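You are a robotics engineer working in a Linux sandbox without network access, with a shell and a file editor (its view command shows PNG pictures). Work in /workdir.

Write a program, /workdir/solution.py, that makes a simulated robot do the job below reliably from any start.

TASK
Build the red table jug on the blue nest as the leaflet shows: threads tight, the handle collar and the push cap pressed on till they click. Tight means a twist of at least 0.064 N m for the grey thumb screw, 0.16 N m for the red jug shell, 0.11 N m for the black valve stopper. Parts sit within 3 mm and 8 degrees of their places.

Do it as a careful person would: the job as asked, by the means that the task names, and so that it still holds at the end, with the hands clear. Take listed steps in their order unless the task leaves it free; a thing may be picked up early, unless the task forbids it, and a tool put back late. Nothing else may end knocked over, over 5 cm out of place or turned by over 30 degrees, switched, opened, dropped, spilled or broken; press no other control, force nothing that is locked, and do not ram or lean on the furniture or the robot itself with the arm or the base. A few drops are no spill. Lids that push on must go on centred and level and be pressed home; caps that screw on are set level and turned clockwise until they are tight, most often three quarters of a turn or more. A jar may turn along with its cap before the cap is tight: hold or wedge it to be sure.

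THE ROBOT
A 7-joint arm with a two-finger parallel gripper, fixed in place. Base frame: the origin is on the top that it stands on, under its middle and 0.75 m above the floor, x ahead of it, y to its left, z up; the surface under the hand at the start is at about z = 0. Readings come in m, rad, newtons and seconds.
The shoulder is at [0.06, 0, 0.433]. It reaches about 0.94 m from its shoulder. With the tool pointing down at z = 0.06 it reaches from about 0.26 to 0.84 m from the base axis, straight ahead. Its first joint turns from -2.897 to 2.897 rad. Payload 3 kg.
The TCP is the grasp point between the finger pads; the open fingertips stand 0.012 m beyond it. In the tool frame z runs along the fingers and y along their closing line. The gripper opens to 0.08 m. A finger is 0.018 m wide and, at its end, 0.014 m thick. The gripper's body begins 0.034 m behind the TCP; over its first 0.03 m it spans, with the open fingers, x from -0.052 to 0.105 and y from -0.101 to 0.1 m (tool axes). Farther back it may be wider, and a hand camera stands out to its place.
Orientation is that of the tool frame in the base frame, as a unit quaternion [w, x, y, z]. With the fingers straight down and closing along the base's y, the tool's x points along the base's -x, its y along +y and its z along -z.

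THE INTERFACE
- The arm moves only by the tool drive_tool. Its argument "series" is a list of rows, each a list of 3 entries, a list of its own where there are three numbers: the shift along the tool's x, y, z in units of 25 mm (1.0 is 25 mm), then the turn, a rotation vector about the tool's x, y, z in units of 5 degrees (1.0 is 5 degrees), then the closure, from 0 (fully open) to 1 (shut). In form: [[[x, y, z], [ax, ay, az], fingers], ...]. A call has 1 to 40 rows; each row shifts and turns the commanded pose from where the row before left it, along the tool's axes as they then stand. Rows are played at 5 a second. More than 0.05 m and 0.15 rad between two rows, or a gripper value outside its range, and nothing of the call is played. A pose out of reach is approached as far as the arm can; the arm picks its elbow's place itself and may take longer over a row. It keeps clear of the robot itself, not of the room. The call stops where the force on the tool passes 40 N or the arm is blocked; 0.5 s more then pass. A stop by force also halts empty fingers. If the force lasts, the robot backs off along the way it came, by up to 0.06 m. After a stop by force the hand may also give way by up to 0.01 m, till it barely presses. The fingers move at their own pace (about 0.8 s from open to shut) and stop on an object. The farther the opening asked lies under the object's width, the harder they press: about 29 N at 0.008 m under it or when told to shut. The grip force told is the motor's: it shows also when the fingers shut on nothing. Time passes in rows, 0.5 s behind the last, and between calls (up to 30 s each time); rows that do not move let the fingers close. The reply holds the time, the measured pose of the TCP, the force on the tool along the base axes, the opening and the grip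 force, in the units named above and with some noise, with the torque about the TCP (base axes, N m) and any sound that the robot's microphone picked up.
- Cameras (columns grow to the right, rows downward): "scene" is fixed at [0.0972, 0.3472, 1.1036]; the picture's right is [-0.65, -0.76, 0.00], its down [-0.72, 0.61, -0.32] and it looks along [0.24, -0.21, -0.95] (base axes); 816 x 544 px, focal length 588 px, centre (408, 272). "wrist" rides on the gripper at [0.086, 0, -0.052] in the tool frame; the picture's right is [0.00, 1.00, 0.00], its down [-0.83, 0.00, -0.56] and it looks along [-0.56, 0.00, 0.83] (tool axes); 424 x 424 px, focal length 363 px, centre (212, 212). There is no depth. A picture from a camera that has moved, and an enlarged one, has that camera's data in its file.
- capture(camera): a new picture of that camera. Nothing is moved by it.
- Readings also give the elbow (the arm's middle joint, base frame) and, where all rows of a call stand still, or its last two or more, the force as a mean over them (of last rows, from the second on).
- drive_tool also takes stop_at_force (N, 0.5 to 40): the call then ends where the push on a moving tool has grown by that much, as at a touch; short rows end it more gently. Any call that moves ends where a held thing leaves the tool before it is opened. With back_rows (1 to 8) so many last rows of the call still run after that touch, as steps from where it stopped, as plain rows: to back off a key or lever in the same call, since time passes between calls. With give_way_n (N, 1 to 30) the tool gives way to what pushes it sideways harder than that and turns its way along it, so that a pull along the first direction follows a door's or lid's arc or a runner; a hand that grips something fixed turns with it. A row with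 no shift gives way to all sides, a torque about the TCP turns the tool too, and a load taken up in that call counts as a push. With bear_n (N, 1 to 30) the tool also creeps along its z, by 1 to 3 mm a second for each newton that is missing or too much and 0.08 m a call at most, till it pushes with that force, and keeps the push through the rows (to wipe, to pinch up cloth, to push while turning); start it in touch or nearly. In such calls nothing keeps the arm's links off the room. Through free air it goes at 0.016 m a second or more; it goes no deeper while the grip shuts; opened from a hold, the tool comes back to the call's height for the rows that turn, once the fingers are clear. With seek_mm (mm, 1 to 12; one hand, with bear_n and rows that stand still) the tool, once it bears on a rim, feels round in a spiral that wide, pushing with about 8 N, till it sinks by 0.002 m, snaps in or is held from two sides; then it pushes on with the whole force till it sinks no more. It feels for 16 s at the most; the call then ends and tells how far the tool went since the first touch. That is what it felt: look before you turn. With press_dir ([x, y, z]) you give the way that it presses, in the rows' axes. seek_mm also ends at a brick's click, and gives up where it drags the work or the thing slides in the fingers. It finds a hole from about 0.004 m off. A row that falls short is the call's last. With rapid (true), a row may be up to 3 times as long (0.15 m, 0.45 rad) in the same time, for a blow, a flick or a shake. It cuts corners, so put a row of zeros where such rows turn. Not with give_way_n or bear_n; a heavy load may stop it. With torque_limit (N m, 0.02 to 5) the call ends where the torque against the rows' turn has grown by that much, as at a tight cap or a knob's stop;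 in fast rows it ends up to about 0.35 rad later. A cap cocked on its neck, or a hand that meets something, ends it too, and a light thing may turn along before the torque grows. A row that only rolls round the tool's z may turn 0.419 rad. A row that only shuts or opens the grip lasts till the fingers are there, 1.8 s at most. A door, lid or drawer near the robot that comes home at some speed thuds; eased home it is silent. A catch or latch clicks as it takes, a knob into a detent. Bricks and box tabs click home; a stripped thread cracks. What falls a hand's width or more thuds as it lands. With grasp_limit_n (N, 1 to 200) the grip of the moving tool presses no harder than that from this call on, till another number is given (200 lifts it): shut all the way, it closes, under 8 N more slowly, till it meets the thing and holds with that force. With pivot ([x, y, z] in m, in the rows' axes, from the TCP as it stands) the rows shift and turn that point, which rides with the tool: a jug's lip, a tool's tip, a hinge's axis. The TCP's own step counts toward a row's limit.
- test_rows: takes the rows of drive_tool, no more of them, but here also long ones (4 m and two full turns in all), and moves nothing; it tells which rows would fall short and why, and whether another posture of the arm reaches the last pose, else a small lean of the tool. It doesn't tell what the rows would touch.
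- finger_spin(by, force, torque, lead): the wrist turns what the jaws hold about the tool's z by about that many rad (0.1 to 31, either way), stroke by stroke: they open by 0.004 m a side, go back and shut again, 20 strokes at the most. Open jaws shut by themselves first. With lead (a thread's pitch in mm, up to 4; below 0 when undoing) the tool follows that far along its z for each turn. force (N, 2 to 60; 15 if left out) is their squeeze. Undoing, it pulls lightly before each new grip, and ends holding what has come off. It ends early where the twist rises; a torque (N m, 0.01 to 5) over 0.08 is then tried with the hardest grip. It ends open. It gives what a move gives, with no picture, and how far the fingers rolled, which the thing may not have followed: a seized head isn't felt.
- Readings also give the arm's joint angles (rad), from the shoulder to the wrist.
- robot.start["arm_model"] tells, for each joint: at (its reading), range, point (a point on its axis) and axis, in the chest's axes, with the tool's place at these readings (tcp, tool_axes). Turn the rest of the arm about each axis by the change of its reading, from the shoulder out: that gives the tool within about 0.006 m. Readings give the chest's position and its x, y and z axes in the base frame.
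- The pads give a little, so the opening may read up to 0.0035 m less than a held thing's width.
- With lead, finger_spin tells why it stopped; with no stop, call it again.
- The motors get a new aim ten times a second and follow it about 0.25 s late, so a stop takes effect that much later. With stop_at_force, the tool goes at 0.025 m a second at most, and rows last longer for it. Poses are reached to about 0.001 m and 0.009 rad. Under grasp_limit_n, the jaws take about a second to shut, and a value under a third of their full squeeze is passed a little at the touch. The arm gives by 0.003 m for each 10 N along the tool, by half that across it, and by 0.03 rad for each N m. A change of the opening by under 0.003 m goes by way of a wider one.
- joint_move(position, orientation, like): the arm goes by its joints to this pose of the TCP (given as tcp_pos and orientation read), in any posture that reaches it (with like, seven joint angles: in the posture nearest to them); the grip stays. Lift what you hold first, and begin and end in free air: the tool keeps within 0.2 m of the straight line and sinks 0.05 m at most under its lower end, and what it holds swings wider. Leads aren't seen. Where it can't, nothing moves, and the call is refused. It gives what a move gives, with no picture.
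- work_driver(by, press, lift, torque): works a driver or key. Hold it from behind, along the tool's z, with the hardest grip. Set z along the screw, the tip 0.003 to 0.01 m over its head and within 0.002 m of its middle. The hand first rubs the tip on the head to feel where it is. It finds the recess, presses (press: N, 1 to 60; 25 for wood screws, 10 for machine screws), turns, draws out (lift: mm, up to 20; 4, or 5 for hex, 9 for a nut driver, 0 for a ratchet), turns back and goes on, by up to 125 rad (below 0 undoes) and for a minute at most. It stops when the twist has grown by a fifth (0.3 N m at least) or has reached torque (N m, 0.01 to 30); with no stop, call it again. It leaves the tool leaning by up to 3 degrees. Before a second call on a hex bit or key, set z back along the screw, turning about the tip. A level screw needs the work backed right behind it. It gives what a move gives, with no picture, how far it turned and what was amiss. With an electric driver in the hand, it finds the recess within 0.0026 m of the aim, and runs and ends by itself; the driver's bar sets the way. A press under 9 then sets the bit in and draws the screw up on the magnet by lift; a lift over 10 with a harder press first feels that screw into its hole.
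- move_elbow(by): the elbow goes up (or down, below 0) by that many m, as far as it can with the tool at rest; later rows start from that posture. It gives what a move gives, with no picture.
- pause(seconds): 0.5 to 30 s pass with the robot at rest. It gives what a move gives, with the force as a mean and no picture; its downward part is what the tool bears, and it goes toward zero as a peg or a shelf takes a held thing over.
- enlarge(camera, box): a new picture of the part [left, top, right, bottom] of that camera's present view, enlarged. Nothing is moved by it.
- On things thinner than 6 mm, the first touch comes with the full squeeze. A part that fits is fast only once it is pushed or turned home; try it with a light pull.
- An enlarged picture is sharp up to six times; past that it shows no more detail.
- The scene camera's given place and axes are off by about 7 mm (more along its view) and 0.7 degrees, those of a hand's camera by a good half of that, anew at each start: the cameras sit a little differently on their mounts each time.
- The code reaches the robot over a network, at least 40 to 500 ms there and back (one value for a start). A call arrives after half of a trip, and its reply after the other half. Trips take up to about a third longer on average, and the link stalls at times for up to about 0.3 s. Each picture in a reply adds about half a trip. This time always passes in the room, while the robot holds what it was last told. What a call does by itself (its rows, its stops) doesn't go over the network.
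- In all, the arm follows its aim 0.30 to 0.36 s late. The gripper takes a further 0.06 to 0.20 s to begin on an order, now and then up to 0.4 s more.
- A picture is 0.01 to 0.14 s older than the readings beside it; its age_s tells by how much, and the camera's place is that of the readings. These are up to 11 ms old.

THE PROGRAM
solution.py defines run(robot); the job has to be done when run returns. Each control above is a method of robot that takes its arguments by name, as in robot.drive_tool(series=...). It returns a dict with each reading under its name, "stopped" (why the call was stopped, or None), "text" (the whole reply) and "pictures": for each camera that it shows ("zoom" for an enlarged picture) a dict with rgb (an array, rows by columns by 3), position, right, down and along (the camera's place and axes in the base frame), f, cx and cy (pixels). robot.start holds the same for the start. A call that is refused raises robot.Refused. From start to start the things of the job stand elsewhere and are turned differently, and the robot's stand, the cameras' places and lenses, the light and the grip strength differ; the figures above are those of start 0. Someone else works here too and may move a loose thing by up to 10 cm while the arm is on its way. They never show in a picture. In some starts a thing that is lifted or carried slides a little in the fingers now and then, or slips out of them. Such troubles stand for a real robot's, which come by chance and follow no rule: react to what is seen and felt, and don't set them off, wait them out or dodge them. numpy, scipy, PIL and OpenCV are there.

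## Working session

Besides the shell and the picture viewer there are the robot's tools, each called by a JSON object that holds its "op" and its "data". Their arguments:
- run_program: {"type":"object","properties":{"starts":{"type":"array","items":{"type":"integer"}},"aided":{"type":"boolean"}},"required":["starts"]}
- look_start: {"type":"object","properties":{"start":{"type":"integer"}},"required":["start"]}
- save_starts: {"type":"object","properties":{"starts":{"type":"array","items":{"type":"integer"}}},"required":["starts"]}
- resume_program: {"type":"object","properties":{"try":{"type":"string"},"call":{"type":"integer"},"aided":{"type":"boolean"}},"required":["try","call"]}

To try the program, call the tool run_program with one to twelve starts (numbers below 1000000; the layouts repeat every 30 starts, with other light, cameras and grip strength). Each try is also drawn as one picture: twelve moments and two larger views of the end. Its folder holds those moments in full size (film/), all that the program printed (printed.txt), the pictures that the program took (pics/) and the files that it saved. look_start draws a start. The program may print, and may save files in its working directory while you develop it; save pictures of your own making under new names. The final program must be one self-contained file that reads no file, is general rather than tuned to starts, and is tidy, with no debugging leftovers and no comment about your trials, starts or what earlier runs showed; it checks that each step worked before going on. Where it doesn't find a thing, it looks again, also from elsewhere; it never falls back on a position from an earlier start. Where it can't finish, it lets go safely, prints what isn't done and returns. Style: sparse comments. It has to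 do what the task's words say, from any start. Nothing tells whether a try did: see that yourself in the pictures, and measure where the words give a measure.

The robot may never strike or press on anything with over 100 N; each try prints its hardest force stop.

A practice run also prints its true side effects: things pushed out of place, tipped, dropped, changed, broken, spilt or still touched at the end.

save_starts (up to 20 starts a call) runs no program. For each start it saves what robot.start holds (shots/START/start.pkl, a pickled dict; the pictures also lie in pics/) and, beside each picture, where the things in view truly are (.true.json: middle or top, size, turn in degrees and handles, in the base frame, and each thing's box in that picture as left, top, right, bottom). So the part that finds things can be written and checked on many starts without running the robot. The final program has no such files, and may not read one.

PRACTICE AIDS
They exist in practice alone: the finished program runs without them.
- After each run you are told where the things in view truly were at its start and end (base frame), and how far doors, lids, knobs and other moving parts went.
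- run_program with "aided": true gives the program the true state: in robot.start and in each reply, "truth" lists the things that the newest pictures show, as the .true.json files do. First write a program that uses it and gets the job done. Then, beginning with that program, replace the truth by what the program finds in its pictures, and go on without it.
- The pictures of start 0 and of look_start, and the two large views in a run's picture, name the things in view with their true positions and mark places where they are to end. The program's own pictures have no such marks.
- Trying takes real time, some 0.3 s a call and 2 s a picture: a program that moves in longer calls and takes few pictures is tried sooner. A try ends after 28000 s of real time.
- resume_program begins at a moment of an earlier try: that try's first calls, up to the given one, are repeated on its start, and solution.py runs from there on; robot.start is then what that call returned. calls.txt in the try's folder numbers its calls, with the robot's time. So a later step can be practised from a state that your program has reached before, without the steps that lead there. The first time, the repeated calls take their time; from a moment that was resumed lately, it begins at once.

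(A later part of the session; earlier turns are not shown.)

```bash
cd /workdir; cat src/a_core.py src/b_shapes.py
```

```text
"""Builds the table jug on its nest, following the leaflet."""
import heapq
from dataclasses import dataclass, replace
from functools import cache, cached_property

import cv2
import numpy as np
from scipy import ndimage, optimize, spatial
from scipy.spatial.transform import Rotation

MM = 0.001
UP = np.array([0.0, 0.0, 1.0])
TAU = 2 * np.pi


def log(*a): print(*a)  #D
class Trouble(Exception):
    """A step didn't work."""


class NoWay(Trouble):
    """There is no room for a move."""


# ---------------------------------------------------------------- geometry

def turn(vector):
    return cv2.Rodrigues(np.asarray(vector, float))[0]


def turn_of(matrix):
    return Rotation.from_matrix(matrix).as_rotvec()


def yawed(angle):
    return turn(UP * angle)


def unit(v):
    return v / np.maximum(np.linalg.norm(v, axis=-1, keepdims=True), 1e-12)


def wrap(angle, period=TAU):
    return (angle + period / 2) % period - period / 2


def heading(v):
    return np.arctan2(v[1], v[0])


def spoke(angle):
    return np.stack([np.cos(angle), np.sin(angle), np.zeros_like(angle)], -1)


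def pointing(yaw, lean=0.0):
    """Tool axes: fingers down, the camera looking toward yaw, leant about the closing line."""
    return yawed(yaw) @ np.diag([-1.0, 1.0, -1.0]) @ turn([0, lean, 0])


class Pose:
    def __init__(self, p=(0, 0, 0), R=None):
        self.p = np.array(p, float)
        self.R = np.eye(3) if R is None else np.array(R, float)

    def __matmul__(self, other):
        if isinstance(other, Pose):
            return Pose(self.p + self.R @ other.p, self.R @ other.R)
        return np.asarray(other, float) @ self.R.T + self.p

    def inverse(self):
        return Pose(-self.R.T @ self.p, self.R.T)

    def shifted(self, by):
        return Pose(self.p + by, self.R)

    def raised(self, by):
        return self.shifted(UP * by)

    def backed(self, by):
        return self.shifted(-self.R[:, 2] * by)

    def toward(self, other, share):
        return Pose(self.p + share * (other.p - self.p), self.R @ turn(share * turn_of(self.R.T @ other.R)))

    def gap(self, other):
        return np.linalg.norm(self.p - other.p), np.linalg.norm(turn_of(self.R.T @ other.R))

    @property
    def tilt(self):
        return np.arccos(np.clip(self.R[2, 2], -1, 1))


# ---------------------------------------------------------------- the arm

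CAMERA_LEAN = np.arctan2(0.5617, 0.8273)
MOUNT = Pose([0.0863, 0, -0.0525], turn([0, -CAMERA_LEAN, 0]) @ turn([0, 0, np.pi / 2]))


def rolls(angles, axis):
    return Rotation.from_rotvec(np.outer(angles, np.eye(3)[axis])).as_matrix()


class Kinematics:
    def __init__(self, start):
        model, chest = start["arm_model"], np.array(start["chest position"])
        self.low, self.high = np.array(model["range"]).T
        self.points, self.axes = np.array(model["point"]) + chest, unit(np.array(model["axis"]))
        self.tool = Pose(np.array(model["tcp"]) + chest, np.array(model["tool_axes"]).T)
        self.tool, self.points, self.axes = self.forward(-np.array(model["at"]))
        self.shoulder = self.points[0]
        self.twists = np.arange(self.low[6], self.high[6], 0.012)
        self.untwists = rolls(-self.twists, 2)

    def forward(self, q):
        """The tool's pose, and a point and the axis of each joint."""
        R, p = np.eye(3), np.zeros(3)
        points, axes = np.empty((7, 3)), np.empty((7, 3))
        for i, (point, axis) in enumerate(zip(self.points, self.axes)):
            points[i], axes[i] = R @ point + p, R @ axis
            R = R @ turn(axis * q[i])
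            p = points[i] - R @ point
        return Pose(p, R) @ self.tool, points, axes

    def postures(self, goal):
        """All joint angles that reach the goal, found for each angle of the last joint."""
        upper, fore = self.points[3] - self.shoulder, self.points[5] - self.points[3]
        hand = goal.R @ self.untwists
        reach = goal.p + hand @ (self.points[5] - self.tool.p) - self.shoulder
        cosine = ((reach ** 2).sum(1) - upper @ upper - fore @ fore) / (2 * np.linalg.norm(upper) * np.linalg.norm(fore))
        bend = np.arccos(np.clip(cosine, -1, 1)) + np.arctan2(*upper[::2]) - np.arctan2(*fore[::2])
        elbow = rolls(bend, 1)
        span, line, hinge = unit(upper + elbow @ fore), unit(reach), hand[:, :, 1]
        across, lean = np.cross([0, 1, 0], span), (line * hinge).sum(1)
        first = hinge - lean[:, None] * line
        swivel = -(elbow[:, :, 2] * span).sum(1) * lean / ((elbow[:, :, 2] * across).sum(1) * np.linalg.norm(first, axis=1) + 1e-9)
        found = []
        for side in (-1, 1):
            out = unit(swivel[:, None] * first + side * np.sqrt(np.maximum(1 - swivel ** 2, 0))[:, None] * np.cross(line, first))
            arm = np.stack([out, np.cross(line, out), line], -1) @ np.stack([across, np.cross(span, across), span], 1)
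            wrist = (arm @ elbow).transpose(0, 2, 1) @ hand
            for sign in (-1, 1):
                found.append(np.stack([np.arctan2(sign * arm[:, 1, 2], sign * arm[:, 0, 2]), sign * np.arccos(np.clip(arm[:, 2, 2], -1, 1)),
                                       np.arctan2(sign * arm[:, 2, 1], -sign * arm[:, 2, 0]), bend,
                                       np.arctan2(-wrist[:, 0, 1], wrist[:, 1, 1]),
                                       np.arctan2(-wrist[:, 2, 0], wrist[:, 2, 2]), self.twists], 1))
        return np.array(found)[:, (cosine < 0.985) & (np.abs(swivel) < 1)].reshape(-1, 7)

    def strain(self, q):
        """How awkward a posture is."""
        slack = np.minimum(q - self.low, self.high - q)
        return (q[..., 2] ** 2 + 0.1 * q[..., 4] ** 2 + (np.maximum(0.3 - slack, 0) ** 2).sum(-1) * 6
                + np.where((slack.min(-1) < 0.07) | (np.abs(q[..., 4]) > 2), np.inf, 0))

    def solve(self, goal, near=0.0, pull=0.0):
        """The easiest joint angles for the goal, drawn toward those given, or None."""
        options = self.postures(goal)
        options = options[self.strain(options) < 3]
        if len(options):
            return options[np.argmin(self.strain(options) + pull * ((options - near) ** 2).sum(1))]


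class Arm:
    def __init__(self, robot):
        self.robot = robot
        self.kinematics = Kinematics(robot.start)
        self.bias = np.zeros(3)
        self.closure = 0.0
        self.note(robot.start)

    def note(self, reply):
        w, x, y, z = reply["orientation"]
        self.reply = reply
        self.pose = Pose(np.array(reply["tcp_pos"]) - self.bias, Rotation.from_quat([x, y, z, w]).as_matrix())
        self.joints = np.array(reply["joint angles"])
        self.width = reply["grip_width"]
        self.force = np.array(reply.get("mean force", reply["wrist_force"]))
        return reply

    def drive(self, rows, **options):
        for first in range(0, len(rows), 40):
            reply = self.note(self.robot.drive_tool(series=rows[first:first + 40], **options))
            if reply["stopped"]:
                break
        return reply

    def row(self, shift=(0, 0, 0), spin=(0, 0, 0)):
        return [(np.array(shift) / 0.025).tolist(), (np.degrees(spin) / 5).tolist(), self.closure]

    def rows(self, start, goal, step):
        length, angle = start.gap(goal)
        count = max(1, int(np.ceil(max(length / step, angle / min(0.14, 6 * step)))))
        spin = turn_of(start.R.T @ goal.R) / count
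        return [self.row(start.toward(goal, i / count).R.T @ (goal.p - start.p) / count, spin) for i in range(count)]

    def glide(self, *goals, step=0.03, **options):
        legs = zip((self.pose,) + goals, goals)
        return self.drive([row for start, goal in legs for row in self.rows(start, goal, step)], **options)

    def settle(self, goal, within=0.4 * MM):
        for _ in range(4):
            length, angle = self.pose.gap(goal)
            if length < within and angle < 0.006:
                break
            self.glide(goal)

    def jump(self, goal, joints):
        x, y, z, w = Rotation.from_matrix(goal.R).as_quat().tolist()
        return self.note(self.robot.joint_move(position=(goal.p + self.bias).tolist(), orientation=[w, x, y, z],
                                               like=joints.tolist()))

    def open_to(self, width):
        self.closure = float(np.clip(1 - width / 0.08, 0, 1))
        return self.drive([self.row()])

    def grip(self, force=200):
        self.closure = 1.0
        return self.drive([self.row()] * 2, grasp_limit_n=force)

    def rest(self, seconds=0.5):
        return self.note(self.robot.pause(seconds=seconds))
# ---------------------------------------------------------------- shapes (made in mm, kept in m)

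def circle(radius, height, count=48, centre=(0, 0)):
    angles = (np.arange(count) + 0.5) * TAU / count
    return radius * spoke(angles) + [*centre, height], spoke(angles + np.pi / 2)


def segment(a, b, spacing=2 * MM):
    count = int(np.clip(np.linalg.norm(b - a) / spacing, 1, 24))
    shares = (np.arange(count)[:, None] + 0.5) / count
    return a + shares * (b - a), np.tile(unit(b - a), (count, 1))


def joined(pieces):
    pieces = list(pieces) or [(np.zeros((0, 3)), np.zeros((0, 3)))]
    return tuple(np.concatenate(column) for column in zip(*pieces))


class Lathe:
    """A turned body, from its (radius, height) section listed anticlockwise."""
    CELL, BORDER = 0.25 * MM, 10 * MM

    def __init__(self, *section, plain=()):
        self.section = np.array(section, float) * MM
        self.radius, self.top = self.section.max(0)
        self.bottom = self.section[:, 1].min()
        self.plain = plain
        self.low, self.high = np.array([[-self.radius, -self.radius, self.bottom], [self.radius, self.radius, self.top]])
        cells = (self.section - [0, self.bottom - self.BORDER]) / self.CELL
        solid = np.zeros((cells.max(0)[::-1] + self.BORDER / self.CELL).astype(int), np.uint8)
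        cv2.fillPoly(solid, [np.round(cells * 16).astype(np.int32)], 1, shift=4)
        inside = ndimage.distance_transform_edt(solid)
        self.field = (ndimage.distance_transform_edt(1 - solid) - np.maximum(inside - 1, 0)) * self.CELL

    def distance(self, points):
        place = np.stack([points[..., 2] - self.bottom + self.BORDER, np.hypot(points[..., 0], points[..., 1])]) / self.CELL
        cell = [np.clip(np.rint(x), 0, n - 1).astype(int) for x, n in zip(place, self.field.shape)]
        return self.field[cell[0], cell[1]] + np.hypot(place[0] - cell[0], place[1] - cell[1]) * self.CELL

    def edges(self, eye):
        ahead = np.roll(self.section, -1, 0)
        normals = unit(ahead - self.section)[:, ::-1] * [1, -1]
        reach, bearing = max(np.hypot(*eye[:2]), 1e-6), heading(eye)
        pieces = []
        for i, ((r, z), (r2, z2), normal) in enumerate(zip(self.section, ahead, normals)):
            before = normals[i - 1]
            if r > 0:
                points, tangents = circle(r, z, int(np.clip(TAU * r / (1.5 * MM), 24, 96)))
                sight = np.stack([((eye - points)[:, :2] * points[:, :2]).sum(1) / r, eye[2] - points[:, 2]], 1)
                keep = (sight @ before > 0) != (sight @ normal > 0)
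                if before @ normal < 0.85 and i not in self.plain:
                    keep |= sight @ normal > 0
                pieces.append((points[keep], tangents[keep]))
            if abs(normal[0]) > 0.05 and max(r, r2) > 0:
                grazing = (r - (eye[2] - z) * normal[1] / normal[0]) / reach
                if abs(grazing) < 1 and normal[0] > 0:
                    for side in spoke(bearing + np.arccos(grazing) * np.array([-1, 1])):
                        pieces.append(segment(r * side + z * UP, r2 * side + z2 * UP, 1.5 * MM))
        return joined(pieces)


class Block:
    """A box with rounded edges; only the rim of its top counts as an edge to look for."""

    def __init__(self, low, high, bevel=0.0):
        self.low, self.high, self.bevel = np.array(low) * MM, np.array(high) * MM, bevel * MM

    def distance(self, points):
        beyond = np.maximum(self.low - points, points - self.high) + self.bevel
        return np.linalg.norm(np.maximum(beyond, 0), axis=-1) + np.minimum(beyond.max(-1), 0) - self.bevel

    def edges(self, eye):
        (x0, y0, _), (x1, y1, z) = self.low + self.bevel, self.high - self.bevel
        corners = np.array([[x0, y0, z], [x1, y0, z], [x1, y1, z], [x0, y1, z]])
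        points, tangents = joined(segment(a, b, 1.2 * MM) for a, b in zip(corners, np.roll(corners, -1, 0)))
        if not self.bevel:
            return points, tangents
        outward = np.cross(tangents, UP)
        limb = unit(np.cross(tangents, eye - points))
        keep = ((eye - points) * outward).sum(1) < 0
        return (points + self.bevel * limb)[keep], tangents[keep]


class Rod:
    """A bent rod through knots (x, y, z, radius)."""

    def __init__(self, *knots):
        knots = np.array(knots, float) * MM
        self.knots, self.radii = knots[:, :3], knots[:, 3]
        self.low, self.high = (self.knots - knots[:, 3:]).min(0), (self.knots + knots[:, 3:]).max(0)

    def distance(self, points):
        nearest = np.full(points.shape[:-1], np.inf)
        for a, b, ra, rb in zip(self.knots, self.knots[1:], self.radii, self.radii[1:]):
            share = np.clip((points - a) @ (b - a) / ((b - a) @ (b - a)), 0, 1)
            nearest = np.minimum(nearest, np.linalg.norm(points - a - share[..., None] * (b - a), axis=-1) - ra - share * (rb - ra))
        return nearest

    def edges(self, eye):
        pieces = []
        for a, b, ra, rb in zip(self.knots, self.knots[1:], self.radii, self.radii[1:]):
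            across = unit(np.cross(b - a, eye - a))
            pieces += [segment(a + side * ra * across, b + side * rb * across) for side in (-1, 1)]
        return joined(pieces)


class Marks:
    """Edges that belong to no solid."""

    def __init__(self, *pieces):
        self.pieces = joined(pieces)
        self.low, self.high = self.pieces[0].min(0), self.pieces[0].max(0)

    def distance(self, points):
        return np.full(points.shape[:-1], np.inf)

    def edges(self, eye):
        return self.pieces


class Shape:
    def __init__(self, *solids):
        self.solids = solids
        self.low, self.high = np.min([s.low for s in solids], 0), np.max([s.high for s in solids], 0)
        self.middle, self.span = (self.low + self.high) / 2, np.linalg.norm(self.high - self.low) / 2

    @cached_property
    def surface(self):
        """Points all over the surface, and their normals."""
        points = np.random.default_rng(0).uniform(self.low - 3 * MM, self.high + 3 * MM, (20000, 3))
        step = 0.5 * MM * np.eye(3)
        points = points[np.argsort(np.abs(self.distance(points)))[:4000]]
        for _ in range(3):
            slope = unit(self.distance(points[:, None] + step) - self.distance(points[:, None] - step))
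            points -= slope * self.distance(points)[:, None]
        keep = np.abs(self.distance(points)) < 0.3 * MM
        return points[keep], slope[keep]

    @cached_property
    def skin(self):
        """A few points spread evenly over the surface."""
        points = self.surface[0]
        chosen, gaps = [0], np.full(len(points), np.inf)
        while len(chosen) < 160:
            gaps = np.minimum(gaps, np.linalg.norm(points - points[chosen[-1]], axis=1))
            chosen.append(gaps.argmax())
        return points[chosen]

    def resting(self, axes, point=(0, 0, 0)):
        """The pose with these axes that has its middle over the point and touches the table."""
        pose = Pose(point - axes @ self.middle, axes)
        return pose.raised(-(pose @ self.surface[0])[:, 2].min())

    def distance(self, points):
        return np.min([solid.distance(points) for solid in self.solids], 0)

    def hides(self, points, eye):
        steps = np.r_[1:12:1.0, 12:60:1.5, 60:150:3.0] * MM
        rays = points[:, None] + steps[:, None] * unit(eye - points)[:, None]
        return (self.distance(rays) < -0.2 * MM).any(1)

    def edges(self, eye):
        points, tangents = joined(solid.edges(eye) for solid in self.solids)
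        seen = ~self.hides(points, eye)
        return points[seen], tangents[seen]
```

```bash
cd /workdir; cat src/c_vision.py src/d_parts.py
```

```text
# ---------------------------------------------------------------- pictures

TONES = np.log(np.arange(256, dtype=np.float32) + 20)
FINGERTIP = np.array([(x, y, z) for x in (-11, 11) for y, z in ((-0.5, 13), (16, 13), (34, -25), (-0.5, -25))]) * MM


def ramp(value, low, high):
    return np.clip((value - low) / (high - low), 0, 1)


def band(value, a, b, c, d):
    return ramp(value, a, b) * ramp(value, d, c)


def neutral(red, blue):
    return band(red, 0.3, 0.43, 0.7, 0.82) * band(blue - 0.2 * red, 0.0, 0.06, 0.22, 0.29)


COLOURS = {
    "mat": lambda red, blue, light: band(blue - 0.2 * red, -0.1, -0.06, 0.035, 0.06) * ramp(red, 0.5, 0.4) * ramp(light, -1, -0.7),
    "blue": lambda red, blue, light: band(blue - red, -0.24, -0.15, 0.25, 0.45) * ramp(blue, 0.2, 0.3),
    "black": lambda red, blue, light: np.maximum(ramp(light, -0.45, -0.8) * ramp(red, 0.85, 0.7) * ramp(blue, -0.1, 0),
                                                 neutral(red, blue) * ramp(light, 0.5, -0.5)),
    "grey": lambda red, blue, light: neutral(red, blue) * band(light, -0.6, -0.2, 0.6, 1.2),
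    "white": lambda red, blue, light: neutral(red, blue) * ramp(light, -0.3, 0.4),
    "steel": lambda red, blue, light: neutral(red, blue) * ramp(light, -1, -0.5),
    "brown": lambda red, blue, light: band(red, 0.6, 0.75, 1.05, 1.25) * band(blue, -0.15, -0.05, 0.14, 0.24),
    "red": lambda red, blue, light: ramp(red + 0.5 * np.maximum(light, 0), 0.85, 1.15) * ramp(blue, -0.2, -0.05),
    "yellow": lambda red, blue, light: ramp(blue - 0.2 * red, -0.08, -0.22),
}


def chroma(tones):
    return np.stack([tones[..., 0] - tones[..., 1], tones[..., 2] - tones[..., 1], tones[..., 1]])


def sample(image, pixels):
    pixels = pixels.astype(np.float32)
    return cv2.remap(image, pixels[..., 0], pixels[..., 1], cv2.INTER_LINEAR, borderMode=cv2.BORDER_REPLICATE)


class View:
    def __init__(self, picture, correction=Pose(), opening=None):
        axes = np.stack([picture["right"], picture["down"], picture["along"]], 1)
        self.given = Pose(picture["position"], Rotation.from_matrix(axes).as_matrix())
        self.camera = self.given @ correction
        self.focal, self.centre = picture["f"], np.array([picture["cx"], picture["cy"]]) - 0.5
        self.rgb = cv2.GaussianBlur(np.asarray(picture["rgb"], np.uint8), (0, 0), 0.7)
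        self.size = np.array(self.rgb.shape[1::-1])
        self.clear = np.pad(np.ones(self.size[::-1] - 6, np.uint8), 3)
        if opening is not None:
            for side in (-1, 1):
                tip = self.project((FINGERTIP + [0, opening / 2, 0]) * [1, side, 1], MOUNT @ correction)
                cv2.fillConvexPoly(self.clear, cv2.convexHull(np.rint(tip).astype(np.int32)), 0)
        tints = chroma(TONES[self.rgb[::4, ::4]])
        mat = (tints[0] < -0.2) & (tints[1] < -0.15)
        self.balance = np.median(tints[:, mat], 1) if mat.mean() > 0.05 else np.float32([-0.42, -0.3, 4.75])

    def tones(self, pixels):
        return TONES[sample(self.rgb, pixels)]

    def colour(self, name, pixels):
        """How well these pixels fit a colour, from 0 to 1. Colours are taken against that of the green mat."""
        return COLOURS[name](*(chroma(self.tones(pixels)) - self.balance[:, None, None])) * self.shows(pixels)

    def plan(self, name, points):
        """The colour's fit at these points, and whether they are in view."""
        pixels = self.project(points)
        return self.colour(name, pixels), self.shows(pixels)

    def project(self, points, camera=None):
        camera = camera or self.camera
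        local = (points - camera.p) @ camera.R
        return self.centre + self.focal * local[..., :2] / np.maximum(local[..., 2:], 1e-3)

    def ground(self, pixels, height=0.0):
        local = (np.asarray(pixels, float) - self.centre) / self.focal
        rays = np.concatenate([local, np.ones_like(local[..., :1])], -1) @ self.camera.R.T
        return self.camera.p + rays * (height - self.camera.p[2]) / np.minimum(rays[..., 2:], -1e-3)

    def shows(self, pixels):
        cells = np.clip(np.rint(pixels), 0, self.size - 1).astype(int)
        return self.clear[cells[..., 1], cells[..., 0]] > 0

    def grain(self, point):
        """The size of a pixel at this point."""
        return np.linalg.norm(point - self.camera.p) / self.focal


class Trace:
    """A shape's edges in one view, and the steps in tone found across each of them."""

    def __init__(self, view, shape, pose, reach, camera=None, screens=()):
        camera = camera or view.camera
        points, tangents = shape.edges(pose.inverse() @ camera.p)
        pixels = view.project(pose @ points, camera)
        along = view.project(pose @ (points + 0.1 * MM * tangents), camera) - pixels
        keep = view.shows(pixels)
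        for screen, place in screens:
            keep &= ~screen.hides(place.inverse() @ (pose @ points), place.inverse() @ camera.p)
        self.view, self.points, self.pixels = view, points[keep], pixels[keep]
        along = unit(along[keep])
        self.normals = along[:, ::-1] * [1, -1]
        self.grain = np.linalg.norm(pose.p - camera.p) / view.focal
        half = int(reach / self.grain) + 4
        self.offsets = np.arange(-half, half + 0.1, 0.5)
        self.strength = np.zeros((len(self.points), len(self.offsets)))
        self.peaks = np.full(self.strength.shape, np.inf)
        if len(self.points):
            self.scan(along)

    def scan(self, along):
        line = self.pixels[:, None] + self.offsets[:, None] * self.normals[:, None]
        tones = sum(self.view.tones(line + s * along[:, None]) for s in (-1.5, 0, 1.5)) / 3
        slope = np.zeros_like(self.strength)
        slope[:, 2:-2] = np.linalg.norm(tones[:, 4:] - tones[:, :-4], axis=-1)
        left, right = np.roll(slope, 1, 1), np.roll(slope, -1, 1)
        peak = (slope > left) & (slope >= right) & (slope > 0.04) & (left > 0) & (right > 0)
        fine = 0.25 * (right - left) / np.maximum(2 * slope - left - right, 1e-9)
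        self.peaks = np.where(peak, self.offsets + fine, np.inf)
        self.strength = np.where(peak, slope ** 2 / (slope ** 2 + 0.12 ** 2), 0)

    def moved(self, pose, camera=None):
        return ((self.view.project(pose @ self.points, camera) - self.pixels) * self.normals).sum(1)

    def pull(self, moved, width):
        """For each edge point: how far off its likeliest step lies, and how much that counts."""
        misses = self.peaks - moved[:, None]
        weights = self.strength * np.exp(-0.5 * (misses / width) ** 2)
        rows, best = np.arange(len(moved)), weights.argmax(1)
        weight = weights[rows, best]
        return np.where(weight > 0, misses[rows, best], 0), weight

    def support(self, moved, width):
        """How much of a step the edge points land on, for each row of shifts."""
        spread = max(width / self.grain, 0.8)
        near = np.exp(-0.5 * ((self.offsets[:, None] - self.offsets) / spread) ** 2)
        field = np.pad(np.minimum(self.strength @ near, self.strength.max(1, keepdims=True)), ((0, 0), (1, 1)))
        cells = np.clip(np.rint(2 * (moved - self.offsets[0])) + 1, 0, field.shape[1] - 1).astype(int)
        return field[np.arange(len(field)), cells].sum(-1)


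def align(traces, place, values, reach, prior, trials=None):
    """Moves the values till the edges lie on the steps. place(values, view) gives (pose, camera)."""
    values, prior = np.array(values, float), np.array(prior, float)
    nudges = np.diag(prior * 1e-3)
    slopes = [np.stack([t.moved(*place(values + n, t.view)) - t.moved(*place(values, t.view)) for n in nudges], 1) * 1e3
              for t in traces]
    if trials is not None:
        supports = sum(trace.support(trials / prior @ slope.T, 0.5 * MM) for trace, slope in zip(traces, slopes))
        values, reach = values + trials[np.argmax(supports)], 1.6 * MM
    for width in np.geomspace(reach / 2, 0.15 * MM, 10):
        normal, push, weights = np.eye(len(values)), -values / prior, []
        for trace, slope in zip(traces, slopes):
            spread = max(width / trace.grain, 0.8)
            miss, weight = trace.pull(trace.moved(*place(values, trace.view)), spread)
            normal += slope.T * weight @ slope / (2 * spread) ** 2
            push += slope.T @ (weight * miss) / (2 * spread) ** 2
            weights.append(weight)
        values += prior * np.linalg.solve(normal, push)
    weights = np.concatenate(weights)
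    return values, weights.mean() if len(weights) > 20 else 0.0


def fit(views, shape, place, prior, reach=2 * MM, screens=(), rounds=2, trials=None):
    """Fits a shape to the views; returns the values and the share of its edges that were found."""
    values = np.zeros(len(prior))
    for _ in range(rounds):
        traces = [Trace(view, shape, place(values, view)[0], reach, place(values, view)[1], screens) for view in views]
        values, score = align(traces, place, values, reach, prior, trials)
        reach, trials = np.clip(reach / 2.5, 0.8 * MM, 1.6 * MM), None
    return values, score


def refit(views, shape, pose, play, frame=None, screens=()):
    """The pose that fits best within the play: three shifts and three turns, along the frame's axes and about its origin."""
    play = np.maximum(play, 1e-6)
    frame = frame or Pose(pose @ shape.middle)
    local = frame.inverse() @ pose

    def place(values, view):
        return frame @ Pose(values[:3], turn(values[3:])) @ local, view.camera

    reach = np.linalg.norm(play[:3]) + np.linalg.norm(play[3:]) * shape.span
    trials = None
    if reach > 1.5 * MM:
        trials = np.random.default_rng(0).uniform(-1, 1, (4000, 6)) * play * np.linspace(0, 1, 4000)[:, None] ** 0.3
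    values, score = fit(views, shape, place, play, min(reach, 25 * MM), screens, 3, trials)
    return place(values, views[0])[0], score
# ---------------------------------------------------------------- the jug and the bench (mm)

class Part:
    """seat: the height of its foot in the jug. entry: how far it slides in.
    band: the height and width at which it is pinched, and how far that spot lies beyond the TCP."""

    def __init__(self, name, colour, seat, entry, band, *solids):
        self.name, self.colour, self.shape = name, colour, Shape(*solids)
        self.seat, self.entry = seat * MM, entry * MM
        self.spot, self.width, self.depth = np.array(band) * MM
        self.pinches = [(Pose(UP * self.spot), self.width, self.depth, 0.0)]
        self.top = solids[0].top


FOOT = Part("jug foot", "black", 12, 6, (18, 31, 6),
            Lathe((0, 0), (43, 0), (46, 12), (46, 16), (44, 16), (44, 25), (43, 26.4), (41, 26.4), (41, 3), (15.5, 3),
                  (15.5, 24), (10.4, 24), (10.4, 12), (0, 12)),
            Block((-16.5, -16.5, 0), (16.5, 16.5, 10)))
SCREW = Part("thumb screw", "grey", 25.3, 11, (17, 31, 8),
             Lathe((0, 0), (8.6, 0), (8.6, 9.5), (15.9, 9.5), (15.9, 20.5), (5, 20.5), (5, 24), (4, 25), (0, 25)))
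CUSHION = Part("cushion", "brown", 45.8, 5, (12, 57, 5),
               Lathe((5.6, 0), (28.5, 0), (28.5, 19.4), (26.1, 19.4), (26.1, 6), (5.6, 6)))
LINER = Part("glass liner", "steel", 51.5, 14, (104, 37, 3),
             Lathe((0, 0), (25.8, 0), (25.8, 11), (34, 30), (35.5, 50), (34.5, 70), (28, 84), (18.5, 92), (18.5, 112.2),
                   (14.4, 112.2), (14.4, 80), (0, 80)))
GASKET = Part("neck gasket", "white", 155.5, 8.5, (6, 44, 8.5),
              Lathe((19, 0), (22.1, 0), (22.1, 9.6), (21.1, 10.6), (14.4, 10.6), (14.4, 8), (19, 8)))
SHELL = Part("jug shell", "red", 28.3, 138, (134, 51, 3),
             Lathe((44.5, 0), (46, 0), (48.5, 25), (48.3, 50), (45.5, 80), (40.7, 102), (31.1, 121.6), (25.6, 121.6),
                   (25.6, 142.7), (14.5, 142.7), (14.5, 138), (23, 138), (23, 119), (38, 100), (44.5, 50)))
RING = Part("trim ring", "yellow", 150, 21, (5.5, 59, 9), Lathe((26.4, 0), (29.5, 0), (29.5, 9), (26.4, 9)))
STRAINER = Part("tea strainer", "steel", 135.6, 36, (41, 36.4, 8),
                Lathe((0, 0), (13, 0), (13, 35.4), (18.2, 35.4), (18.2, 45.2), (16.8, 45.2), (16.8, 37.4), (12, 37.4),
                      (12, 2), (0, 2)))
HANDLE = Rod((-28, 0, 22.7, 5.7), (-45, 0, 29.5, 5.7), (-67, 0, 19, 5.7), (-76, 0, -6.4, 5.7), (-76, 0, -42, 5.7),
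             (-71, 0, -68.5, 5.7))
COLLAR = Part("handle collar", "black", 159, 22, (23, 59, 3),
              Lathe((27, 0), (29.5, 0), (29.5, 34.8), (18.8, 34.8), (18.8, 14.6), (27, 14.6), plain=(5,)), HANDLE,
              Rod((29, 5.5, 31, 5.5), (49.4, 2, 34.8, 1.7)), Rod((29, -5.5, 31, 5.5), (49.4, -2, 34.8, 1.7)))
STOPPER = Part("valve stopper", "black", 184, 10, (17.5, 48.4, 7),
               Lathe((4.5, 0), (16.6, 0), (16.6, 10.2), (24.2, 10.2), (24.2, 22.3), (9.6, 22.3), (9.6, 28), (7.7, 28),
                     (7.7, 22), (4.5, 22)))
PIN = Part("valve pin", "yellow", 188, 24, (26.5, 14, 8),
           Lathe((0, 0), (4, 0), (4, 18.2), (7, 18.2), (7, 29.3), (6, 30.3), (0, 30.3)))
CAP = Part("push cap", "red", 207, 12, (11, 28.8, 6), Lathe((0, 0), (14.4, 0), (14.4, 16.3), (12.9, 17.8), (0, 17.8)))

# Each part in the leaflet's order, with the part that it is centred on.
STEPS = {FOOT: None, SCREW: FOOT, CUSHION: SCREW, LINER: CUSHION, GASKET: LINER, SHELL: FOOT, RING: SHELL,
         STRAINER: SHELL, COLLAR: SHELL, STOPPER: COLLAR, PIN: STOPPER, CAP: PIN}
TWISTS = {SCREW: 0.064, SHELL: 0.16, STOPPER: 0.11}

COLLAR.pinches += [(Pose(UP * height * MM), COLLAR.width, 0, 0.1) for height in (5, 12)]
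COLLAR.pinches += [(Pose((a + b) / 2, turn([0, np.arctan2(*(a - b)[::2]), 0])), 11.4 * MM, 3 * MM, 0.9)
                   for a, b in zip(HANDLE.knots[1:], HANDLE.knots[2:])]

BOLTS = np.array([(x, y, 16.3) for x in (-53, 53) for y in (-53, 53)]) * MM
NEST = Shape(Block((-65, -65, 0), (65, 65, 12), 2), Block((-11, -11, 0), (11, 11, 18)),
             Marks(*[circle(4.85 * MM, z, 18, (x, y)) for x, y, z in BOLTS]))
POST = Shape(Lathe((0, 0), (25, 0), (25, 95), (0, 95)), Block((-42, -42, 0), (42, 42, 8)))
STAND = Shape(Block((-190, -130, 0), (145, 220, 100)), Rod((-150, 170, 0, 35), (-150, 170, 1500, 35)))
COLUMN = Shape(Rod((50, 0, 100, 100), (60, 0, 430, 90)))
```

```bash
cd /workdir; cat src/e_plan.py src/f_eyes.py src/g_find.py src/h_survey.py
```

```text
# ---------------------------------------------------------------- room and paths

def crust(low, high, spacing=15):
    """Points on the faces of a box."""
    axes = [np.linspace(a, b, int(np.ceil((b - a) / spacing)) + 1) for a, b in zip(low, high)]
    points = np.stack(np.meshgrid(*axes), -1).reshape(-1, 3)
    return points[((points == low) | (points == high)).any(1)] * MM


PALM = np.vstack([crust((-22, -103, -50), (22, 103, -37), 11), crust((-22, -103, -115), (22, 103, -60), 22),
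                  crust((-53, -17, -88), (-29, 17, -48)),
                  crust((76, -14, -88), (111, 14, -52)), crust((28, -10, -108), (90, 10, -88)),
                  crust((-45, -45, -160), (45, 45, -115), 30), crust((-20, -92, -160), (20, -45, -120), 25)])
FINGER = np.vstack([crust((-9, 0, -9), (9, 14.5, 12), 7), crust((-10, 2, -22), (10, 20, -14), 10),
                    crust((-10, 2, -37), (10, 26, -30), 12)])
FAR = 40 * MM


def fingers(width):
    one = FINGER + [0, width / 2, 0]
    return np.vstack([one, one * [1, -1, 1]])


def hand(width):
    return np.vstack([fingers(width), PALM])


def spread(poses, points):
    """The points as each of the poses places them."""
    return np.array([pose @ points for pose in poses])


class Room:
    """Where things are, as far as known."""

    def __init__(self):
        self.things = {"stand": (STAND, Pose()), "column": (COLUMN, Pose())}
        self.floor = 0.0

    def pose(self, name):
        return self.things[name][1]

    def near(self, point, *skip):
        """The things that may hide something at this point."""
        return [(shape, pose) for name, (shape, pose) in self.things.items()
                if name not in skip and np.linalg.norm(pose @ shape.middle - point) < shape.span + 0.12]

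    def distance(self, points, skip=(), far=FAR):
        nearest = np.full(points.shape[:-1], far)
        for name, (shape, pose) in self.things.items():
            if name not in skip:
                local = (points - pose.p) @ pose.R
                close = ((local > shape.low - far) & (local < shape.high + far)).all(-1)
                if close.any():
                    nearest[close] = np.minimum(nearest[close], shape.distance(local[close]))
        return nearest

    def clearance(self, points, skip=()):
        return np.minimum(self.distance(points, skip), points[..., 2] - self.floor).min(-1)


class Mover:
    """Moves the hand, with what it holds, through the room."""

    def __init__(self, arm, room):
        self.arm, self.room, self.kinematics = arm, room, arm.kinematics
        self.load = np.zeros((0, 3))

    def outline(self):
        return np.vstack([hand(self.arm.width), self.load])

    def forearm_clearance(self, joints):
        elbow, wrist, _, flange = self.kinematics.forward(joints)[1][3:]
        points = np.vstack([np.linspace(elbow, wrist, 7), flange])
        return min(self.room.distance(points, ("column",), 0.12).min(), points[:, 2].min()) - 0.075

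    def posture(self, goal):
        joints = self.kinematics.solve(goal, self.arm.joints, 0.02)
        return joints if joints is not None and self.forearm_clearance(joints) > 0 else None

    def onward(self, goal, joints):
        """Joint angles for the goal in the same kind of posture as those given, or None."""
        found = self.kinematics.solve(goal, joints, 3)
        return found if found is not None and np.abs(found - joints).max() < 1.3 else None

    def above(self, pose, joints, height):
        """The pose lifted to a height, drawn in or out as far as the arm needs, and its joint angles."""
        if height <= pose.p[2]:
            return pose, joints
        outward = spoke(heading(pose.p - self.kinematics.shoulder))
        for shift in (0, -0.02, 0.04, -0.05, 0.08, -0.1, -0.16):
            lifted = pose.raised(height - pose.p[2]).shifted(shift * outward)
            found = self.onward(lifted, joints)
            if found is not None:
                return lifted, found
        return None

    def sweep(self, start, goal):
        """Poses and joint angles on the way by the joints."""
        joints = np.linspace(start, goal, int((np.abs(goal - start) * [1, 1, 1, 1, 0.5, 0.5, 0.3]).max() / 0.03) + 2)
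        return [self.kinematics.forward(q)[0] for q in joints], joints

    def route(self, goal, joints, margin):
        """The ends of the swing that leads to the goal, no higher than it need be."""
        start, outline = self.arm.pose, self.outline()
        ends = self.room.clearance(spread([start, goal], outline)).min()
        best = -0.6 * margin, None
        for height in np.r_[0, np.arange(min(start.p[2], goal.p[2]) + 0.025, 0.62, 0.03)]:
            first, last = self.above(start, self.arm.joints, height), self.above(goal, joints, height)
            if first is None or last is None:
                continue
            poses, angles = self.sweep(first[1], last[1])
            slack = self.room.clearance(spread(poses, outline)).min() - margin
            if slack > best[0]:
                straight = spread(line(start, first[0]) + line(last[0], goal), outline)
                slack = min(slack, *(self.forearm_clearance(q) for q in angles[::3]),
                            self.room.clearance(straight).min() - min(ends - 1.5 * MM, 5 * MM))
            if slack > best[0] + MM:
                best = slack, (first, last)
            if slack >= 0:
                break
        if best[1] is None:
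            raise NoWay("no free way")
        return best[1]

    def swing(self, goal, joints):
        """Goes by the joints, in pieces that each stay near their chord."""
        poses, angles = self.sweep(self.arm.joints, joints)
        points, first = np.array([pose.p for pose in poses]), 0
        poses[-1] = goal
        while first < len(poses) - 1:
            last = len(poses) - 1
            while last > first + 1:
                piece = points[first:last + 1]
                stray = np.linalg.norm(piece - np.linspace(piece[0], piece[-1], len(piece)), axis=1).max()
                if stray < 0.14 and piece[:, 2].min() > min(piece[0, 2], piece[-1, 2]) - 0.03:
                    break
                last = (first + 2 * last) // 3
            try:
                self.arm.jump(poses[last], angles[last])
            except self.arm.robot.Refused:
                self.arm.glide(*poses[first + 1:last + 1], step=0.045)
            self.check()
            first = last

    def check(self):
        if self.arm.reply["stopped"]:
            raise Trouble("stopped on the way: " + self.arm.reply["stopped"])

    def slide(self, goal, step=0.04):
        if max(self.arm.pose.gap(goal)) > MM:
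            self.arm.glide(goal, step=step)
            self.check()

    def travel(self, goal, joints=None, margin=16 * MM):
        joints = self.posture(goal) if joints is None else joints
        if joints is None:
            raise NoWay("out of reach")
        first, last = self.route(goal, joints, margin)
        self.slide(first[0])
        self.swing(*last)
        self.slide(goal)
        if self.arm.pose.gap(goal)[0] > 8 * MM:
            raise NoWay("the arm fell short")


def line(start, goal):
    return [start.toward(goal, share) for share in np.linspace(0, 1, int(start.gap(goal)[0] / 0.012) + 2)]
# ---------------------------------------------------------------- looking

def grid(centre, half, cell, height):
    steps = np.arange(-round(half / cell), round(half / cell) + 1) * cell
    x, y = np.meshgrid(centre[0] + steps, centre[1] + steps, indexing="ij")
    return np.stack([x, y, np.full_like(x, height)], -1)


def disc(outer, cell, inner=-1.0):
    radii = np.linalg.norm(grid((0, 0), outer, cell, 0), axis=-1)
    kernel = ((radii <= outer) & (radii > inner)).astype(np.float32)
    return kernel / kernel.sum()


def smeared(image, kernel):
    return cv2.filter2D(image.astype(np.float32), -1, kernel, borderType=cv2.BORDER_CONSTANT)


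def peak(scores):
    return np.unravel_index(np.argmax(scores), scores.shape)


class Eyes:
    def __init__(self, mover):
        self.mover, self.arm, self.robot = mover, mover.arm, mover.arm.robot
        self.lens = View(self.robot.start["pictures"]["wrist"])
        self.correction = Pose()

    def scene(self):
        return View(self.robot.capture(camera="scene")["pictures"]["scene"])

    def shoot(self, point=None, size=None):
        """A picture from the hand, enlarged to a field of this size round the point."""
        if size is not None:
            camera, limit = self.arm.pose @ MOUNT @ self.correction, self.lens.size.min()
            half = self.lens.focal * size / 2 / np.linalg.norm(point - camera.p)
            if half < 0.45 * limit:
                middle = np.clip(self.lens.project(point, camera), half, limit - half)
                reply = self.robot.enlarge(camera="wrist", box=np.r_[middle - half, middle + half].tolist())
                return View(reply["pictures"]["zoom"], self.correction, self.arm.width)
        return View(self.robot.capture(camera="wrist")["pictures"]["wrist"], self.correction, self.arm.width)

    def aim(self, point, distance, yaw=None, lean=0.0, stray=np.pi, skip=()):
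        """Moves the camera to see the point, from as near the given side and slant as is free."""
        mover, present = self.mover, heading(-self.arm.pose.R[:, 0])
        wishes = [(abs(swing) * (0.3 if yaw is None else 1) + 2 * abs(slant - lean) + 5 * extra, swing, slant, extra)
                  for swing in np.arange(-7, 9) * TAU / 16 if abs(swing) <= stray
                  for slant in lean + np.array([0, -0.2, 0.2, -0.4, 0.4, -0.6]) if -0.45 < slant < 0.65
                  for extra in (0, 0.06, 0.14)]
        outline = mover.outline()
        for _, swing, slant, extra in sorted(wishes):
            axes = pointing((present if yaw is None else yaw) + swing, slant)
            pose = Pose(point - axes @ (MOUNT @ [0, 0, distance + extra]), axes)
            sight = np.linspace(pose @ MOUNT.p, point + 0.03 * unit(pose @ MOUNT.p - point), 40)
            if mover.room.clearance(pose @ outline) > 20 * MM and mover.room.distance(sight, skip).min() > 0:
                try:
                    mover.travel(pose)
                    return True
                except NoWay:
                    continue
        return False


# ---------------------------------------------------------------- the nest and the camera's mount

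def spot_nest(views):
    """The likeliest place of the nest, and how much of it looks blue."""
    cell = 5 * MM
    points = grid((0.3, 0), 0.7, cell, 12 * MM)
    points[np.linalg.norm(points, axis=-1) > 0.8] = 0
    blue = np.max([view.plan("blue", points)[0] for view in views], 0)
    scores = smeared(blue, disc(0.065, cell)) - smeared(blue, disc(0.14, cell, 0.1))
    return points[peak(scores)] * [1, 1, 0], scores.max()


def match_nest(view, near):
    """The nest's pose from its bolts and boss in one view, and how well they match."""
    points, field = grid(near, 0.135, MM, 16.5 * MM), grid((0, 0), 0.09, MM, 16.3 * MM)
    blue = view.plan("blue", points)[0].astype(np.float32)
    found = []
    for yaw in np.radians(np.arange(0, 90, 2)):
        local = field @ yawed(yaw)
        square = np.abs(local[..., :2]).max(-1)
        studs = (np.linalg.norm(local[..., None, :] - BOLTS, axis=-1).min(-1) < 4.5 * MM, square < 10 * MM)
        plate = (square < 62 * MM) & ~studs[0] & ~studs[1]
        pattern = plate / plate.sum() - sum(0.5 * stud / stud.sum() for stud in studs)
        scores = cv2.matchTemplate(blue, pattern.astype(np.float32), cv2.TM_CCORR)
        found.append((scores.max(), yaw, points[90:, 90:][peak(scores)]))
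    score, yaw, place = max(found, key=lambda f: f[0])
    return Pose(place * [1, 1, 0], yawed(yaw)), score


def calibrate(views, nest, correction, matches=()):
    """Finds the nest's pose and the camera's true seat on the hand together."""
    def place(values, view):
        return (Pose(nest.p + values[:3], nest.R @ yawed(values[3])),
                view.given @ correction @ Pose(values[4:7], turn(values[7:])))

    def misses(values):
        rows = [values / prior]
        for view, match in matches:
            pose, camera = place(values, view)
            match = match @ Pose(R=yawed(np.pi / 2 * np.round(heading(match.R.T @ nest.R[:, 0]) / (np.pi / 2))))
            rows.append((view.project(pose @ BOLTS, camera) - view.project(match @ BOLTS)).ravel())
        return np.concatenate(rows)

    prior = np.array([0.01, 0.01, 0.002, 0.03] + [0.005] * 3 + [0.01] * 3)
    rough = optimize.least_squares(misses, np.zeros(10), loss="soft_l1", x_scale=prior).x
    values, score = fit(views, NEST, lambda v, view: place(rough + v, view), prior, 3 * MM, rounds=3)
    pose, camera = place(rough + values, views[0])
    return pose, views[0].given.inverse() @ camera, score
# ---------------------------------------------------------------- finding things

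class Patch:
    """One colour's fit round a point of a view, scaled to cells of a given size."""

    def __init__(self, view, colour, point, half, cell):
        self.view, self.glossy, self.cell = view, colour == "steel", cell
        self.origin, self.scale, self.count = view.project(point), view.grain(point) / cell, int(half / cell)
        pixels = self.origin + grid((0, 0), self.count, 1, 0)[..., 1::-1] / self.scale
        self.fit, self.clear = view.colour(colour, pixels), view.shows(pixels).astype(np.float32)

    def cells(self, points):
        return (self.view.project(points) - self.origin) * self.scale + self.count

    def stamp(self, shape, pose):
        """Weights that are positive on the shape's picture and negative round it."""
        points, normals = pose @ shape.surface[0], shape.surface[1] @ pose.R.T
        cells = self.cells(points) - self.cells(pose @ shape.middle)
        half = int(np.abs(cells).max()) + 6
        columns, rows = np.rint(cells + half).astype(int).T
        whole, body = np.zeros((2, 2 * half + 1, 2 * half + 1), np.uint8)
        whole[rows, columns] = 1
        shown = slice(None)
        if self.glossy:
            sight = unit(self.view.camera.p - pose.p)
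            shown = (normals @ sight > 0) & (2 * (normals @ sight) * normals[:, 2] > sight[2])
        body[rows[shown], columns[shown]] = 1
        whole, body = (cv2.morphologyEx(mask, cv2.MORPH_CLOSE, np.ones((3, 3))) for mask in (whole, body))
        halo = cv2.dilate(whole, np.ones((9, 9))) - cv2.dilate(whole, np.ones((2, 2)))
        return (body / max(body.sum(), 1) - halo / halo.sum()).astype(np.float32)

    def likeness(self, shape, pose, shifts):
        """How well the shape matches at each shift from the pose; NaN where it is out of view."""
        cells = self.cells(pose @ shape.middle + shifts)[None]
        scores = cv2.filter2D(self.fit, -1, self.stamp(shape, pose), borderType=cv2.BORDER_CONSTANT)
        size = int(1.4 * shape.span / self.cell)
        seen = sample(cv2.blur(self.clear, (size, size)), cells)[0] > 0.85
        return np.where(seen, sample(scores, cells)[0], np.nan)


def consensus(scores):
    """The mean over the views that see a place, without the worst of them, which may be blocked."""
    ranked, count = -np.sort(-scores, 0), np.isfinite(scores).sum(0)
    used = np.minimum(count, np.maximum(np.ceil(0.7 * count), 2))
    taken = np.arange(len(scores)).reshape(-1, *[1] * count.ndim) < used
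    return np.where(taken, ranked, 0).sum(0) / (used + 0.4)


def matches(views, thing, poses, half, lifts=(0,)):
    """For each pose, its best match within a square round it: (score, pose), the best first."""
    shape, point = thing.shape, poses[0] @ thing.shape.middle
    cell = max(shape.span / 24, 1.4 * MM)
    patches = [Patch(view, thing.colour, point, 1.3 * (half + shape.span) + max(lifts) + 6 * cell, cell) for view in views
               if view.shows(view.project(point + grid((0, 0), half, half, 0))).any()]
    if not any(patch.fit.sum() * cell ** 2 > 0.15 * shape.span ** 2 for patch in patches):
        return []
    shifts = np.vstack([grid((0, 0), half, cell, lift).reshape(-1, 3) for lift in lifts])
    found = []
    for pose in poses:
        scores = consensus(np.array([patch.likeness(shape, pose, shifts) for patch in patches]))
        found.append((scores.max(), pose.shifted(shifts[scores.argmax()])))
    return sorted(found, key=lambda match: -match[0])


def candidates(views, thing, turns, places, half):
    """Where, in squares round the places, the thing may rest with any of these axes; the best first."""
    found = []
    for place in places:
        found += matches(views, thing, [thing.shape.resting(axes, place) for axes in turns], half)[:1]
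    apart = []
    for score, pose in sorted(found, key=lambda match: -match[0]):
        middle = pose @ thing.shape.middle
        if score > 0.15 and all(np.linalg.norm(other @ thing.shape.middle - middle) > 0.5 * thing.shape.span for other in apart):
            apart.append(pose)
    return apart
# ---------------------------------------------------------------- the first look round

class Survey:
    def __init__(self, eyes):
        self.eyes, self.mover, self.arm, self.room = eyes, eyes.mover, eyes.arm, eyes.mover.room
        self.views = []
        self.nest = None

    def find_nest(self):
        """Finds the nest from high above, where nothing stands in the way."""
        arm, eyes = self.arm, self.eyes
        views = [View(picture) for picture in arm.robot.start["pictures"].values()]
        self.room.things["camera"] = Shape(Block((-60, -60, -60), (60, 60, 60), 30)), views[0].camera
        arm.glide(arm.pose.raised(max(0.34 - arm.pose.p[2], 0)))
        self.room.floor = 0.28
        for bearing in (None, 0.0, 0.9, -0.9, 1.7, -1.7):
            if bearing is not None:
                self.mover.travel(Pose(0.38 * spoke(np.array(bearing)) + 0.4 * UP, pointing(bearing, 0.2)))
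                views = views[-4:] + [eyes.shoot(), eyes.scene()]
            near, score = spot_nest(views)
            if score > (0.85 if bearing is None else 0.6) and eyes.aim(near, 0.44, heading(near), 0.2):
                self.nest, score = match_nest(eyes.shoot(), near)
                print('nest',self.nest.p,score)
                if score > 0.45:
                    return
        raise Trouble("the nest wasn't found")

    def circle_nest(self):
        eyes, centre = self.eyes, self.nest.p
        for side, lean in zip(np.linspace(-1.7, 3.2, 6), (0, 0.5) * 3):
            if eyes.aim(centre, 0.46, heading(centre) + side, lean, stray=0.4):
                self.views.append(eyes.shoot())
        matches = [(view, *match_nest(view, centre)) for view in self.views]
        print([round(m[2],2) for m in matches])
        matches = [(view, pose) for view, pose, score in matches if score > 0.4]
        self.nest, eyes.correction, score = calibrate(self.views, self.nest, eyes.correction, matches)
        print('cal',self.nest.p,heading(self.nest.R[:,0]),eyes.correction.p,turn_of(eyes.correction.R),score)
        for view in self.views:
            view.camera = view.given @ eyes.correction
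```

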